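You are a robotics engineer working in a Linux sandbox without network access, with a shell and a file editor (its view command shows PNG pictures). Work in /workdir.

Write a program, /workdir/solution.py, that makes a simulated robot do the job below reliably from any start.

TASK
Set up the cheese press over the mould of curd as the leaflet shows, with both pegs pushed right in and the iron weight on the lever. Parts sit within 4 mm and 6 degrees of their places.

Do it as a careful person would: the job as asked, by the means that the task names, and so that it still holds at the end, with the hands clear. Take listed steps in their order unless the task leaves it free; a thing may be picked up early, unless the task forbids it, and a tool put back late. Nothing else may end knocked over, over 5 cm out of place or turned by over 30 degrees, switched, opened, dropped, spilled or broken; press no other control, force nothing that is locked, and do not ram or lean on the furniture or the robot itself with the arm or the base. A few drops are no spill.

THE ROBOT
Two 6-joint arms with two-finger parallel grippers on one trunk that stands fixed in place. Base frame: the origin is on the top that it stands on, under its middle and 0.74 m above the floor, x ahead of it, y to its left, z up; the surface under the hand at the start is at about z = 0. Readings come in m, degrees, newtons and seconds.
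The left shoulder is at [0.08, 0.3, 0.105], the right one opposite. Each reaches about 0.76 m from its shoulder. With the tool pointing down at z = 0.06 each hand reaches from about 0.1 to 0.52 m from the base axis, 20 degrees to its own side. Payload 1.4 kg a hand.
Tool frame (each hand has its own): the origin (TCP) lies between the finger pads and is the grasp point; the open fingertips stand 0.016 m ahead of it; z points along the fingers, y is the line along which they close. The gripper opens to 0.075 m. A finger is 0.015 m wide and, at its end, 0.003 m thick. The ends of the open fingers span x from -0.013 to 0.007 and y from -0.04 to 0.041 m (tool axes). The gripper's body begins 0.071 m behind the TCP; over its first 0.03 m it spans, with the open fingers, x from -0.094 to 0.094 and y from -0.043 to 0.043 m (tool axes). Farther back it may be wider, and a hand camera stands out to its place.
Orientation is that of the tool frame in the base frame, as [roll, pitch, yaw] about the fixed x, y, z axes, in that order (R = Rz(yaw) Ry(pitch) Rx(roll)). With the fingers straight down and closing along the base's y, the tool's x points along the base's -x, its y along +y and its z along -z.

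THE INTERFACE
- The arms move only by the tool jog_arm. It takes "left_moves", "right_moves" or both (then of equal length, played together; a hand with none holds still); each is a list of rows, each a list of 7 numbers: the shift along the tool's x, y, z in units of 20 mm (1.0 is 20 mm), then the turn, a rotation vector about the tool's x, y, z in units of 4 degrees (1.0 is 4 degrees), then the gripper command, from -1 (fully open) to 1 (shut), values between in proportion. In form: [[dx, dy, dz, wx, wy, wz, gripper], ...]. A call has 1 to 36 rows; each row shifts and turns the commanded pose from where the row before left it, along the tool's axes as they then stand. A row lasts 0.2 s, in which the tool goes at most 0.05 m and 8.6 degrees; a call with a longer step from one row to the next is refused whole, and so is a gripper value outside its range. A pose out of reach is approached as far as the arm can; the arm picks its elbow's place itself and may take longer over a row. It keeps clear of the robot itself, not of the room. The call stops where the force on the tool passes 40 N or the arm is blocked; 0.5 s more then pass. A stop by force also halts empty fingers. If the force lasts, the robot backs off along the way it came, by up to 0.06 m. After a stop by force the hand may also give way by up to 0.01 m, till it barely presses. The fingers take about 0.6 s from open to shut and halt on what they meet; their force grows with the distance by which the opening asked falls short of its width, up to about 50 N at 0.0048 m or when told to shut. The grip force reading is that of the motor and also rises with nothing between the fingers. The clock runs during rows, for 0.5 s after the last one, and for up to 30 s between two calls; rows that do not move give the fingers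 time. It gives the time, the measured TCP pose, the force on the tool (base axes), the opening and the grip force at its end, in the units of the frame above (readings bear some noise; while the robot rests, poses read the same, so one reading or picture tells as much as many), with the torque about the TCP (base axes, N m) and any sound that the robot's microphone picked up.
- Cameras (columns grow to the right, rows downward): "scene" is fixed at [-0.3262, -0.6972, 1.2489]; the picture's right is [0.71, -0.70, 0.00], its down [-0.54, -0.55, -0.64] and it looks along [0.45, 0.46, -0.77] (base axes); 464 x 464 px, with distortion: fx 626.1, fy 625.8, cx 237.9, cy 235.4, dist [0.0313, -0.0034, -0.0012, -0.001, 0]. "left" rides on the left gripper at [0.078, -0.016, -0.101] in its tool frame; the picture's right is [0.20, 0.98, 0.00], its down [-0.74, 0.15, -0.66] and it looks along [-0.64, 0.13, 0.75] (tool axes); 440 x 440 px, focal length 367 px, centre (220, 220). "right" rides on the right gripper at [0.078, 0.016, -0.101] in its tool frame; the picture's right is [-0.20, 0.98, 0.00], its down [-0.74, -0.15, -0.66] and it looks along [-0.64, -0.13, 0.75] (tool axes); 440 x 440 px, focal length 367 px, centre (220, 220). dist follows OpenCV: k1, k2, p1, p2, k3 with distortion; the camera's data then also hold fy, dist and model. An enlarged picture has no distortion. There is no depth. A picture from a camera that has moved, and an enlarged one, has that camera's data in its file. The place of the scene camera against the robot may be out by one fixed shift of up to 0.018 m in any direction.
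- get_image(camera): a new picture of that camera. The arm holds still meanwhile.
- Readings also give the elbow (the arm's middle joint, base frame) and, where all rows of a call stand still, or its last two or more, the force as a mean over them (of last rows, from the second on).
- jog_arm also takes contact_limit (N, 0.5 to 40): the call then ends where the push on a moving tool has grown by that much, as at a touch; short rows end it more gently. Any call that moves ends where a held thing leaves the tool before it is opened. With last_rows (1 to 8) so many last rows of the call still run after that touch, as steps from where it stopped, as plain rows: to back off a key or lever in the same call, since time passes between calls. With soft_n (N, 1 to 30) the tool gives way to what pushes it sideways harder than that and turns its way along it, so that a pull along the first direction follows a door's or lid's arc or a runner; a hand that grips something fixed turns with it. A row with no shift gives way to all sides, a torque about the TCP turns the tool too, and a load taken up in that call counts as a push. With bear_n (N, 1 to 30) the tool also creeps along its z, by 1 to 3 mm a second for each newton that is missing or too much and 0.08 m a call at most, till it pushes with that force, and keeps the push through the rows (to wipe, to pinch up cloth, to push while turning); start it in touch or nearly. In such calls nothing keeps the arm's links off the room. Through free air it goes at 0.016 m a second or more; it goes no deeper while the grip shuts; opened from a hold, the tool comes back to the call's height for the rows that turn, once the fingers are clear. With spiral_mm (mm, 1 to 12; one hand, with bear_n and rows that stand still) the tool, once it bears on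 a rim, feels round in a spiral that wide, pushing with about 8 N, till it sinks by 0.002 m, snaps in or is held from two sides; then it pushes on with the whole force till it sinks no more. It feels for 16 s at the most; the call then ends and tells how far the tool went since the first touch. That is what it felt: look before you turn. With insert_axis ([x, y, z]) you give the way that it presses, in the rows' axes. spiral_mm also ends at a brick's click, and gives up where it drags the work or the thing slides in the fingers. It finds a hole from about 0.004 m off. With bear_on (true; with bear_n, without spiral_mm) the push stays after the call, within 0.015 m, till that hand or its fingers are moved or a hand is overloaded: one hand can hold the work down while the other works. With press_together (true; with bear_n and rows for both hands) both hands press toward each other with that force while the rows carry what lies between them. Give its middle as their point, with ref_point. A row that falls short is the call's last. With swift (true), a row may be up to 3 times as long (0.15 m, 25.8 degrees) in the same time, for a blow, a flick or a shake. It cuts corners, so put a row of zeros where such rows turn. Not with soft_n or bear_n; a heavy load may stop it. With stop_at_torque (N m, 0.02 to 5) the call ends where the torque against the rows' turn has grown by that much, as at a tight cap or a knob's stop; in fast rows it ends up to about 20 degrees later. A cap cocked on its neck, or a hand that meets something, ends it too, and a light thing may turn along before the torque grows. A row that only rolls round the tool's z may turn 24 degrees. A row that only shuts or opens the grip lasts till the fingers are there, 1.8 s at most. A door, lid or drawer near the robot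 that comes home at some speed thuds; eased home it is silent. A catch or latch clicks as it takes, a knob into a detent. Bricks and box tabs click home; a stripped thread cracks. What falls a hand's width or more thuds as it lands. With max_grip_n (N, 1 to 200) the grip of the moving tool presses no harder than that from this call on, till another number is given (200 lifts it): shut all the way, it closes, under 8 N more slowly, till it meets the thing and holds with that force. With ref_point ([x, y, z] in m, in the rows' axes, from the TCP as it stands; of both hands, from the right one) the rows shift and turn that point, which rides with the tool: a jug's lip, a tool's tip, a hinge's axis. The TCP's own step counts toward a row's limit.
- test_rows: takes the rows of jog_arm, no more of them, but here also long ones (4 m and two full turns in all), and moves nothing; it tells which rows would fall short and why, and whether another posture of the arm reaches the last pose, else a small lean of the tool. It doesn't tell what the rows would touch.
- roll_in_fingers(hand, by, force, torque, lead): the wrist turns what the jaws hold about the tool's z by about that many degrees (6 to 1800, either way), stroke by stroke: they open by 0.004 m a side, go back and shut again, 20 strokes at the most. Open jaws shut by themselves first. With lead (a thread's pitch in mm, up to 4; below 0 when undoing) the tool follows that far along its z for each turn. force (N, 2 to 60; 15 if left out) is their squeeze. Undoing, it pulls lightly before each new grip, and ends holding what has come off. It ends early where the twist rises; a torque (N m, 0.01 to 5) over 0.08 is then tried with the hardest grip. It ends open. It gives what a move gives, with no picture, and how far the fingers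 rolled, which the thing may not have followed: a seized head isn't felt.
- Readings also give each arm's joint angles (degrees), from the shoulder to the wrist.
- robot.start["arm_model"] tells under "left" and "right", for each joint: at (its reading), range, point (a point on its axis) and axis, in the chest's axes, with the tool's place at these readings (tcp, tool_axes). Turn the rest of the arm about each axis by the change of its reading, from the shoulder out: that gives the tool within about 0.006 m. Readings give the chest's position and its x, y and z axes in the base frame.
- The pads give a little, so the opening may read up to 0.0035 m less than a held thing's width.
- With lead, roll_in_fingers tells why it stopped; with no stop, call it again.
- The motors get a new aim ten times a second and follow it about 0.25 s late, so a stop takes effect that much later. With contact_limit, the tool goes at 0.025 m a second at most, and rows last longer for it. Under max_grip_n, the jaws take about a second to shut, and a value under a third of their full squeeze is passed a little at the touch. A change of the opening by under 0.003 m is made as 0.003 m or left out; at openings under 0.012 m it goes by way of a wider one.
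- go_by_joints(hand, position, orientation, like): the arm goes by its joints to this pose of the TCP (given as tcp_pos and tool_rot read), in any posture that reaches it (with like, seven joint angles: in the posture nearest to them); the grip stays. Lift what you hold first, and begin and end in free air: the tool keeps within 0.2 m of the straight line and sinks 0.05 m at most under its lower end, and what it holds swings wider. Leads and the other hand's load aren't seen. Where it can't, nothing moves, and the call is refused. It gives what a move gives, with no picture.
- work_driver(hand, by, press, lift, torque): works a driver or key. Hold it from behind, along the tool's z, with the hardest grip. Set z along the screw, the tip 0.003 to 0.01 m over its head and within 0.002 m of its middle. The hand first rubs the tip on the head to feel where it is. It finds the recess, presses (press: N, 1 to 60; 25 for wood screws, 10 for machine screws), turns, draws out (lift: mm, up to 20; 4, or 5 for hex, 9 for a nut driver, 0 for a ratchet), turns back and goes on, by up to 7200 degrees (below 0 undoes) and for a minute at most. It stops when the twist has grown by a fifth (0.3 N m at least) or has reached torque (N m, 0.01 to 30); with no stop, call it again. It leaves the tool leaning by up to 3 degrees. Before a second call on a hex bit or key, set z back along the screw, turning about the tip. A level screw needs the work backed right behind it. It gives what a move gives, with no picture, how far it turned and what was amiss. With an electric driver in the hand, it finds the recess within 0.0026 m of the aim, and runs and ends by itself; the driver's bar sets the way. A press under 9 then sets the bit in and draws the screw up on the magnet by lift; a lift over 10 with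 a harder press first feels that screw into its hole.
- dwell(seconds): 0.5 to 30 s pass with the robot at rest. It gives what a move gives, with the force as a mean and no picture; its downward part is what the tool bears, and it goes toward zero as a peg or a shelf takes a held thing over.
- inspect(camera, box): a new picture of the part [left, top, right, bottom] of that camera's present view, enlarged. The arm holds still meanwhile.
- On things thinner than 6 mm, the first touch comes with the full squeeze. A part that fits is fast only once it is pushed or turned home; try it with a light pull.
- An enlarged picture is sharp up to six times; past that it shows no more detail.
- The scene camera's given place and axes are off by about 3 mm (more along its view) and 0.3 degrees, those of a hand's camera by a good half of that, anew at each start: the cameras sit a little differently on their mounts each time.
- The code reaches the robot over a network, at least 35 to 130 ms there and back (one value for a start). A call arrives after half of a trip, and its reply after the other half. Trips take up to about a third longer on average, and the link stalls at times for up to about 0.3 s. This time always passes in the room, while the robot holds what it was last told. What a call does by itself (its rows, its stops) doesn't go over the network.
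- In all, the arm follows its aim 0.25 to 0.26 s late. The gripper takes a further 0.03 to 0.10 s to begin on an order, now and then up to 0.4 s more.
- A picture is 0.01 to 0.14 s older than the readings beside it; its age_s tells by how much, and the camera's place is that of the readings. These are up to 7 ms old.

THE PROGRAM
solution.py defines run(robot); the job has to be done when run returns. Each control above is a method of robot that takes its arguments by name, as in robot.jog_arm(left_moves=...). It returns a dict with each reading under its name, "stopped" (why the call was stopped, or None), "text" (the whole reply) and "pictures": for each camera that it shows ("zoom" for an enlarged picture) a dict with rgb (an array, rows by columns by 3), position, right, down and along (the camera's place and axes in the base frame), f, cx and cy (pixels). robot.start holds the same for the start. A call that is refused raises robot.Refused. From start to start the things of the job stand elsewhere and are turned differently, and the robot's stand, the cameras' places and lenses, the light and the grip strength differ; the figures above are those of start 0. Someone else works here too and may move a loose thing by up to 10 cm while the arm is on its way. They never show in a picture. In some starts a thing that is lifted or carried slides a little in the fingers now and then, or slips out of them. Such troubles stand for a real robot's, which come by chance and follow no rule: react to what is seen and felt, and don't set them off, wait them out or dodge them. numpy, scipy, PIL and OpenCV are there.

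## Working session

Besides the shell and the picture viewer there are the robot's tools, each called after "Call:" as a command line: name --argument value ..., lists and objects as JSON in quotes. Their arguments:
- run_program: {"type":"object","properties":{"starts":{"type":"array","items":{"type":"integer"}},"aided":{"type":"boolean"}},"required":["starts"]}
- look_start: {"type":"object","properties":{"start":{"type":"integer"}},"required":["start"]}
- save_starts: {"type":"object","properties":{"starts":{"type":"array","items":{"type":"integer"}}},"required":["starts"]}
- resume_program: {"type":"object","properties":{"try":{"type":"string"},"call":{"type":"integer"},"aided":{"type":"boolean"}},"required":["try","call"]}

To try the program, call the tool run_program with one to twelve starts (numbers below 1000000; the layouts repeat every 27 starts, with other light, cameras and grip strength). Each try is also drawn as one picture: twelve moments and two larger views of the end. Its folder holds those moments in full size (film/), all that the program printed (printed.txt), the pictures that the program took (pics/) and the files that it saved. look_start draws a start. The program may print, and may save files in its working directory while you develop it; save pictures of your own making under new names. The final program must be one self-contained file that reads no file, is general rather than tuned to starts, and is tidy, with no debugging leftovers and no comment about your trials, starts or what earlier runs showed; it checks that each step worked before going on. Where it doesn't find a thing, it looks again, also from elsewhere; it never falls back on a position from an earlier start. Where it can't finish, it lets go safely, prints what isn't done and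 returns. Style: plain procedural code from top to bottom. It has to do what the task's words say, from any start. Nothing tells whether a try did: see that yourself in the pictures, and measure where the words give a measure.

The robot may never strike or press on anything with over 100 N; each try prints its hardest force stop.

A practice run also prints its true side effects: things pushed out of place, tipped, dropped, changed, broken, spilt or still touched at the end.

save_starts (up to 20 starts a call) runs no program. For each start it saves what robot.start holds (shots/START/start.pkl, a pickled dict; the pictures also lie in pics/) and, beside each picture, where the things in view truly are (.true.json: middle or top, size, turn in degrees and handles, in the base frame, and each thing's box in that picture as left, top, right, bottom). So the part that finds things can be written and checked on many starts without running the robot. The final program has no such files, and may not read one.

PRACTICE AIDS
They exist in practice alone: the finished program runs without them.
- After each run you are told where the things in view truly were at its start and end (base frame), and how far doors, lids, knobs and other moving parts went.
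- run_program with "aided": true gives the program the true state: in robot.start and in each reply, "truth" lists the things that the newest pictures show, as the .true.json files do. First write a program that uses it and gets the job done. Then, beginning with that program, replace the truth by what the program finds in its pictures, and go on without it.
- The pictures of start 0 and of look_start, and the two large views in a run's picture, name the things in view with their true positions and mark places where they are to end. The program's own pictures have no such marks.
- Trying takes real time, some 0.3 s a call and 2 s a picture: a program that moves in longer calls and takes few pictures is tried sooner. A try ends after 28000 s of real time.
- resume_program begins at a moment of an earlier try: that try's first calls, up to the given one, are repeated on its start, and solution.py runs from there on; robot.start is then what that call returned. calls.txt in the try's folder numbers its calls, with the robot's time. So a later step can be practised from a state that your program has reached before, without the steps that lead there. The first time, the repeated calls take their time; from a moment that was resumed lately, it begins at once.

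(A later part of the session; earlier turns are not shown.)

```bash
cd /workdir; ls; ls dev; wc -l src/*.py
```

```text
bak
dev
pics
runs
shots
solution.py
src
start0
survey.pkl
tools
v
DROP
__pycache__
armcal.pkl
core.py
d.pkl
d2.pkl
devlib.py
dims.py
kin.py
layouts.py
mock.py
offline.py
refit.py
replay.py
restore.py
shapes_param.py
survey_solution.py
truth.py
   227 src/p1_geometry.py
    71 src/p2_shapes.py
   217 src/p3_paths.py
   240 src/p4_fitting.py
   320 src/p5_belief.py
   226 src/p6_motion.py
   336 src/p7_grasps.py
   249 src/p8_plans.py
   440 src/p8b_search.py
   470 src/p9_job.py
   154 src/pz_dev.py
  2950 total
```

```bash
cd /workdir; cat src/p9_job.py
```

```text
# ---------------------------------------------------------------- handling things

def tool_for(w, name, T):
    """The pose of the tool that has the held thing at T."""
    return T @ inverse(w["frames"][name][1])


def go(w, hand, T):
    """Takes the tool through free air to a pose, with the other arm out of the way."""
    make_way(w, hand)
    goal = reading_for(w, hand, T)
    if travel(w, hand, goal):
        return True
    w["shunned"][hand] += (goal,)
    return False


def holds(w, hand):
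    """Whether the fingers stand as far apart as the thing between them is wide."""
    width = GRASPS[w["held"][hand]]["width"][w["grasp"][hand]["row"]]
    return max(width - 0.006, 0.0012) < w["width"][hand] < width + 0.004


def open_hand(w, hand):
    """Takes all push off, opens the fingers and draws them back."""
    w["load"][hand] = (0.0, np.zeros(3))
    relax(w, hand)
    w["held"][hand] = None
    work_fingers(w, hand, 5)
    start, back = where(w, hand), BACKS[w["grasp"][hand]["back"]]
    return any(glide(w, hand, start @ shift(*share * back)) for share in (1, 0.7, 0.4))


def sight(w, names, cameras, slides):
    """Looks at the last named thing with each camera; one that none of them sees is astray."""
    seen = any([look(w, camera, names, slides=slides) for camera in cameras])
    if not seen and not holder_of(w, names[-1]):
        w["astray"].add(names[-1])
    return seen


def check_table(w, camera):
    """Looks round, and notes loose things that have been moved; False if there are any."""
    for name in look_round(w, camera):
        loose = name in NEWTONS and w["frames"][name][0] == "room"
        if loose and look(w, camera, [name], slides=(4, 12)) is False:
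            sight(w, [name], [other for other in CAMERAS if other != camera], (4, 12))
    return not w["astray"]


def let_go(w, name, parent):
    """Leaves a held thing where it is, and checks that it stays."""
    hand = holder_of(w, name)
    rehang(w, name, parent, doubt(1, 1))
    if "peg" in name and is_entered(w, name):
        set_frame(w, name, parent, SEATS[name][1] @ shift(z=-off_line(w, name)[0]), doubt((0.4, 0.4, 2), 1))
    open_hand(w, hand)
    return sight(w, [parent, name], (hand, OTHER[hand], "scene"), (4, 12))


def take(w, name, grasp):
    """Grips a thing, where it stands or in the other hand."""
    hand, G, giver = grasp["hand"], grasp["G"], holder_of(w, name)
    w["opening"][hand], w["grasp"][hand] = GRASPS[name]["opening"][grasp["row"]], grasp
    back = BACKS[grasp["back"]]
    note(w, "TAKE", name, hand, G[:3, 3] / MM, (where(w, name) @ G)[:3, 2], grasp["back"])  # DEV
    if not go(w, hand, where(w, name) @ G @ shift(*back)):
        return False
    if not check_table(w, hand) or not (look(w, hand, [name], slides=(4,)) or sight(w, [name], ["scene"], (4,))):
        return False
    start = where(w, hand)
    for share in (0.45, 0):
        T = where(w, name) @ G @ shift(*share * back)
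        if glide(w, hand, T):
            nudge(w, hand, T, 0.002 if share else 0.001)
        gone = share > 0 and look(w, hand, [name], around(G[:3, 3], 0.06)) is False
        note(w, "at grasp", to_twist(inverse(T) @ where(w, hand)) / np.repeat([MM, DEG], 3), push_on(w, hand))  # DEV
        if gone or gap(where(w, hand), T)[0] > (0.008 if share else 0.004):
            note(w, "BLOCKED", gone)  # DEV
            relax(w, hand)
            glide(w, hand, start)
            loosen(w, name, wobble(w, name, 2))
            sight(w, [name], [hand], (4, 12))
            return False
    w["held"][hand] = name
    work_fingers(w, hand, 6)
    note(w, "closed", w["width"][hand] / MM, w["reply"][hand + "_grip_force"])  # DEV
    if not holds(w, hand):
        open_hand(w, hand)
        loosen(w, name, wobble(w, name, 4))
        return False
    off = to_twist(relative(w, hand, name)[0] @ G) * [1, 0, 1, 0, 1, 0]
    T = from_twist(off) @ inverse(G)
    about = adjoint(inverse(T))
    set_frame(w, name, hand, T, about @ doubt((1.5, 1.5, 1.5), (1.5, 2, 1.5)) @ about.T)
    w["load"][hand] = (NEWTONS[name], apply(T, MIDDLE[name]))
    if giver:
        open_hand(w, giver)
    relax(w, hand)
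    return True


def pick_up(w, name, grasp, by):
    """Grips a thing and frees it along a straight line."""
    if not take(w, name, grasp):
        return False
    hand, start = grasp["hand"], where(w, name)
    for share in (min(0.008 / np.linalg.norm(by), 1), 1):
        T = tool_for(w, name, moved(start, share * by))
        glide(w, hand, T, 0.025)
        nudge(w, hand, T, 0.002)
        note(w, "lift", to_twist(inverse(T) @ where(w, hand)) / np.repeat([MM, DEG], 3), push_on(w, hand), w["width"][hand] / MM)  # DEV
    for camera in (hand, "scene"):
        look(w, camera, [name], slides=(3, 10))
    return holds(w, hand)


def adopt(w, name, route):
    """Of the ways in which a held thing looks the same, goes by the one that the route has."""
    hand, T = w["frames"][name]
    turned = min(symmetries(name), key=lambda S: gap(T @ S, inverse(route["G"]))[1])
    rehang(w, name, hand, wobble(w, name, 0.5), turned)
    w["grasp"][hand]["back"] = route["back"]
    return hand


def set_down(w, name, route):
    """Stands a held thing on the table."""
    hand, station = adopt(w, name, route), route["station"]
    note(w, "SET DOWN", name, hand, station[:3, 3] / MM)  # DEV
    if not any(go(w, hand, tool_for(w, name, moved(station, height * UP))) for height in (0.04, 0.025)):
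        return False
    loosen(w, name, wobble(w, name, 0.7))
    look(w, "scene", [name])
    if not check_table(w, hand) or not holds(w, hand):
        return False
    for height in (0.008, -0.002):
        glide(w, hand, tool_for(w, name, moved(station, height * UP)), 0.02)
        nudge(w, hand, tool_for(w, name, moved(station, height * UP)))
    open_hand(w, hand)
    stand_at(w, name, station, 3)
    return sight(w, [name], (hand, "scene"), (4, 12))


def hand_over(w, name, route):
    """Gives a held thing to the other hand."""
    hand = adopt(w, name, route)
    note(w, "HAND OVER", name, hand, route["station"][:3, 3] / MM)  # DEV
    if not go(w, hand, route["station"] @ route["G"]) or not holds(w, hand):
        return False
    nudge(w, hand, route["station"] @ route["G"], 0.003)
    loosen(w, name, wobble(w, name, 0.7))
    look(w, "scene", [name])
    return take(w, name, route["next"])


def shove(w, name):
    """Pushes a thing that lies on the table, and can't be gripped there, to a better place."""
    plan = plan_shove(w, name) if w["frames"][name][0] == "room" and best_grip(w, name) < 0.2 else None
    if plan is None:
        return
    _, hand, (above, start, _, end), after = plan
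    note(w, "SHOVE", name, hand, start[:3, 3] / MM, end[:3, 3] / MM)  # DEV
    w["opening"][hand] = 0.0
    if not go(w, hand, above) or not check_table(w, hand):
        return
    for share in (0, *np.linspace(0, 1, 7)):
        T = between(start, end, share)
        if np.linalg.norm(push_on(w, hand)) > 7 or not glide(w, hand, T, 0.03):
            break
        nudge(w, hand, T, 0.002, 1)
        note(w, "shoving", to_twist(inverse(T) @ where(w, hand))[:3] / MM, push_on(w, hand))  # DEV
    relax(w, hand)
    glide(w, hand, moved(where(w, hand), 0.01 * unit((start - end)[:3, 3]) + 0.05 * UP))
    w["frames"][name] = ("room", after)
    w["astray"].add(name)


# ---------------------------------------------------------------- seating a part

def look_at_leads(w, name, cameras):
    for camera, (point, meets, reach) in itertools.product(cameras, LEADS[name]):
        look(w, camera, [meets, name], around(point, reach))


def hover(w, name, left):
    """The tool pose that has the part this far before its seat."""
    return tool_for(w, name, before_seat(w, name, left))


def stroke_balls(w, name, share=1):
    """The room that the arm with this part needs to seat it and to go a share of its way back."""
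    hand = holder_of(w, name)
    back = shift(*share * BACKS[w["grasp"][hand]["back"]])
    way = reading_for(w, hand, np.array([where(w, hand), hover(w, name, 0), hover(w, name, 0) @ back]))
    return body_balls(w, hand, way[~np.isnan(way).any(1)]).reshape(-1, 4)


def line_up(w, name, left):
    """Brings a held part to this distance before its seat, watched from as many sides as it takes."""
    hand = holder_of(w, name)
    helper = OTHER[hand]
    look_at_leads(w, name, (hand, "scene"))
    for attempt in range(5):
        glide(w, hand, hover(w, name, left + 0.006 * (attempt == 0)), 0.025)
        if attempt:
            nudge(w, hand, hover(w, name, left), 0.0006)
            look_at_leads(w, name, [helper, hand] if w["held"][helper] else [helper])
        doubts = [lead_doubt(w, name, point, meets) for point, meets, _ in LEADS[name]]
        k = np.argmax([np.trace(spread) for spread in doubts])
        sure = np.trace(doubts[k]) < 0.0006 ** 2
        note(w, "line up", name, np.array(off_line(w, name)) / MM, np.sqrt(np.trace(doubts[k])) / MM)  # DEV
        if (attempt == 0 or not sure) and attempt < 4 and not w["held"][helper]:
            point, meets, reach = LEADS[name][k]
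            w["opening"][helper] = OPEN
            watch(w, helper, [meets, name], around(point, reach), doubts[k], stroke_balls(w, name))
            look_round(w, helper)
            look_at_leads(w, name, [helper])
        elif off_line(w, name)[1] < 0.001 and abs(off_line(w, name)[0] - left) < 0.002:
            return True
    return off_line(w, name)[1] < 0.002


def drive(w, name, left):
    """Moves a held part in till that much of the way is left; False if that takes force."""
    hand = holder_of(w, name)
    way = seat_of(w, name)[:3, :3] @ way_in(name)
    step = 0.006
    for _ in range(40):
        now = off_line(w, name)[0]
        note(w, "drive", np.array(off_line(w, name)) / MM, round(push_on(w, hand) @ way, 1), push_on(w, hand), np.round(gap(where(w, name), seat_of(w, name))[1] / DEG, 1))  # DEV
        if now < left + 0.001:
            return True
        if (push_on(w, hand) @ way > SEATS[name][3]
                or not glide(w, hand, hover(w, name, max(now - step, left - 0.001)), 0.025)):
            break
        step = np.clip(1.5 * (now - off_line(w, name)[0]), 0.003, 0.005 if name == "short peg" else 0.015)
    return False


def take_lever(w, hand):
    """The free hand grips the lever; where the hand with the peg bars its way, that one makes room."""
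    other, back = OTHER[hand], w["q"][OTHER[hand]]
    stroke, grasps = stroke_balls(w, "short peg", 0), levelling_grasps(w, hand, 200)
    values = np.array([all_told(grasp["value"], room_between(grasp["balls"], stroke) / 0.025 - 0.2)
                       for grasp in grasps])
    best = [grasps[k] for k in np.argsort(-values)[:3] if values[k] > 0]
    if not best or any(take(w, "lever", grasp) for grasp in best[:2]):
        return bool(best)
    return park(w, other) and any(take(w, "lever", grasp) for grasp in best) and travel(w, other, back)


def hold_level(w, hand):
    """Holds the lever with its hole before that of the post."""
    if not w["held"][hand] and not take_lever(w, hand):
        return False
    for _ in range(4):
        for camera in HANDS:
            look(w, camera, ["drilled post", "lever"], around(PIVOT[:3, 3], 0.05))
        goal = seat_of(w, "lever") @ PIVOT @ spin(1, -0.5 * DEG) @ inverse(PIVOT)
        miss = apply(inverse(goal @ PIVOT) @ where(w, "lever"), PIVOT[:3, 3])
        note(w, "LEVEL", miss / MM, to_twist(inverse(goal) @ where(w, "lever"))[3:] / DEG, push_on(w, hand))  # DEV
        if np.hypot(miss[0], miss[2]) < 0.001:
            break
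        glide(w, hand, tool_for(w, "lever", goal), 0.015)
        nudge(w, hand, tool_for(w, "lever", goal), 0.0005, 2)
    return np.hypot(miss[0], miss[2]) < 0.0025


def leave_lever(w):
    hand = holder_of(w, "lever")
    if hand:
        let_go(w, "lever", "drilled post")
        park(w, hand)


def enter(w, name):
    """Lines a held part up and starts it into its seat, drawing back where it catches."""
    hand, depth = holder_of(w, name), SEATS[name][2]
    bite = 0.023 if name == "short peg" else min(depth, 0.009)
    for _ in range(3):
        loosen(w, name, wobble(w, name, 0.7))
        if not holds(w, hand) or not line_up(w, name, depth + 0.005):
            return False
        if name == "short peg" and not (hold_level(w, OTHER[hand]) and line_up(w, name, depth + 0.003)):
            return False
        if drive(w, name, depth - bite):
            look_at_leads(w, name, HANDS if w["held"][OTHER[hand]] else [OTHER[hand]])
            if off_line(w, name)[0] < depth - bite + 0.004:
                return True
        note(w, "CAUGHT", name)  # DEV
        relax(w, hand)
        glide(w, hand, hover(w, name, depth + 0.008), 0.025)
    return False


def examine(w, name):
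    """Looks at a part in its seat from more sides, till its place there is sure."""
    anchor = SEATS[name][0]
    for hand in sorted(HANDS, key=lambda hand: gap(where(w, hand), where(w, name))[0]) * 2:
        spread = lead_doubt(w, name, MIDDLE[name], anchor, 0)
        note(w, "EXAMINE", name, np.array(off_line(w, name)) / MM, np.sqrt(np.trace(spread)) / MM)  # DEV
        if np.trace(spread) > 0.0007 ** 2 and not w["held"][hand]:
            w["opening"][hand] = OPEN
            watch(w, hand, [anchor, name], CORNERS[name], spread)
            look_round(w, hand)
            look(w, hand, [anchor, name])


def press_in(w, name, left):
    """Takes an entered part on till that much of its way is left, and lets go."""
    hand = holder_of(w, name)
    for _ in range(3):
        drive(w, name, left or (-0.003 if "peg" in name else 0.001))
        loosen(w, name, wobble(w, name, 0.5))
        look_at_leads(w, name, [OTHER[hand]])
        look(w, OTHER[hand], [name])
        note(w, "driven", np.array(off_line(w, name)) / MM)  # DEV
        if off_line(w, name)[0] < left + 0.002:
            break
    if name == "short peg":
        leave_lever(w)
    let_go(w, name, SEATS[name][0])
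    if not left and not is_home(w, name):
        examine(w, name)
    note(w, "RESULT", name, to_twist(inverse(seat_of(w, name)) @ where(w, name)) / np.repeat([MM, DEG], 3), is_home(w, name))  # DEV


def put_in(w, name, route):
    """Takes a held part to its seat, sets it in and lets go."""
    hand, depth = adopt(w, name, route), SEATS[name][2]
    note(w, "PUT IN", name, hand, hover(w, name, 0)[:3, 2], reading_for(w, hand, hover(w, name, 0)) / DEG)  # DEV
    if any(go(w, hand, hover(w, name, depth + extra)) for extra in (0.025, 0.012)) and check_table(w, "scene"):
        if enter(w, name):
            press_in(w, name, route["left"])
        else:
            w["shunned"][hand] += (reading_for(w, hand, hover(w, name, depth)),)
    if name == "short peg":
        leave_lever(w)
    dev_truth(w)  # DEV


# ---------------------------------------------------------------- the job

def keep_track(w, name):
    """Finds again whatever has left the fingers or been moved; False if the named thing is gone."""
    hand = holder_of(w, name)
    if hand and not holds(w, hand):
        note(w, "LOST", name)  # DEV
        rehang(w, name, "room", doubt(20, 20))
        open_hand(w, hand)
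        w["astray"].add(name)
    check_table(w, "scene")
    w["astray"] |= {name} - set(w["frames"])
    gone = [other for other in SEARCH_ORDER if other in w["astray"] and not seek(w, other)]
    w["astray"].clear()
    return name not in gone


def fit_home(w, name):
    """Does one step of the leaflet, and again till the part is seen in its seat."""
    w["step"], w["shunned"] = name, dict.fromkeys(HANDS, ())
    for attempt in range(24):
        if not keep_track(w, name):
            return False
        if is_home(w, name):
            return True
        if "peg" in name and not holder_of(w, name) and is_entered(w, name):
            grasp = plan_slide(w, name, where(w, name), seat_of(w, name))
            note(w, "FINISH", name, grasp["value"], grasp["share"])  # DEV
            if grasp["value"] > 0 and take(w, name, grasp):
                press_in(w, name, (1 - grasp["share"]) * off_line(w, name)[0])
            continue
        route = plan_step(w, name)
        note(w, "ROUTE", name, *([route["value"], route["drawn"], route["left"]] if route else []))  # DEV
        if route is None or (route["value"] < 0.06 and attempt % 2):
            (put_away if holder_of(w, name) else shove)(w, name)
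        elif route["drawn"]:
            if pick_up(w, name, route["draw"], route["drawn"] * route["draw"]["share"] * unit(freeing(w, name))):
                let_go(w, name, "peg block")
        elif "pick" in route and not pick_up(w, name, route["pick"], freeing(w, name)):
            continue
        elif route["station"] is not None:
            (hand_over if route["in air"] else set_down)(w, name, route)
        elif "pick" not in route:
            put_in(w, name, route)
    return False


def move_on_table(w, name, routes):
    """Takes a thing to the first of these places that it gets to."""
    for route in routes[:1] + routes[:4]:
        if not keep_track(w, name):
            return False
        if holder_of(w, name) or pick_up(w, name, route["pick"], freeing(w, name)):
            if set_down(w, name, route):
                return True
    return not holder_of(w, name) or put_away(w, name)


def put_away(w, name):
    """Sets a held thing down at the nearest free place, or lets it go from as low as it can."""
    for height in (0, 0.01, 0.03):
        routes = routes_to_table(w, name, None, 6000, height)
        routes.sort(key=lambda route: hardness(route["value"]) + 10 * gap(route["station"], where(w, name))[0])
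        for route in routes[:4]:
            set_down(w, name, route)
            if not holder_of(w, name):
                return True
    return False


def lying_on_base(w):
    boxes = obstacles([("base", where(w, "base"))])
    balls = {name: placed(moved(where(w, name), -0.01 * UP), part_balls(name))
             for name in SEATS if name in w["frames"]}
    return [name for name in balls
            if room_to_things(balls[name][None], boxes)[0] < 0 and balls[name][:, 2].min() > 0.02]


def make_room(w):
    """Clears the base, and moves it if the arms can't work well where it stands."""
    for name in lying_on_base(w):
        routes = routes_to_table(w, name, way_out_of(w, name))
        move_on_table(w, name, [route for route in routes if gap(route["station"], where(w, "base"))[0] > 0.35])
    if not lying_on_base(w) and all(name in w["frames"] for name in SEATS):
        move_on_table(w, "base", better_sites(w))


def check_press(w):
    """Looks the press over, pushes in what has worked loose, and tells what isn't in its place."""
    for name in w["done"]:
        loosen(w, name, wobble(w, name, 1))
    for name in w["done"][::-1]:
        examine(w, name)
    for name in ("long peg", "short peg", "weight"):
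        if name in w["done"] and not is_home(w, name):
            fit_home(w, name)
    for name in w["done"]:  # DEV
        note(w, "CHECK", name, to_twist(inverse(seat_of(w, name)) @ where(w, name)) / np.repeat([MM, DEG], 3), is_home(w, name))  # DEV
    return [name for name in SEATS if name not in w["done"] or not is_home(w, name)]


def run(robot):
    w = new_world(robot)
    dev_begin(w)  # DEV
    for hand in HANDS:
        rise(w, hand)
    w["floor"] = TALLEST
    for hand in HANDS:
        park(w, hand)
    find_all(w)
    w["floor"] = 0.0
    if dev_found(w):  # DEV
        return  # DEV
    if keep_track(w, "base") and survey(w, "base"):
        make_room(w)
        dev_truth(w)  # DEV
        for name in SEATS:
            if not fit_home(w, name):
                break
            w["done"].append(name)
    for hand in HANDS:
        if w["held"][hand] and not put_away(w, w["held"][hand]):
            open_hand(w, hand)
    undone = check_press(w)
    for hand in HANDS:
        park(w, hand)
    print("Not done: " + ", ".join(undone) if undone else "The press is set up.")
    dev_end(w)  # DEV
```

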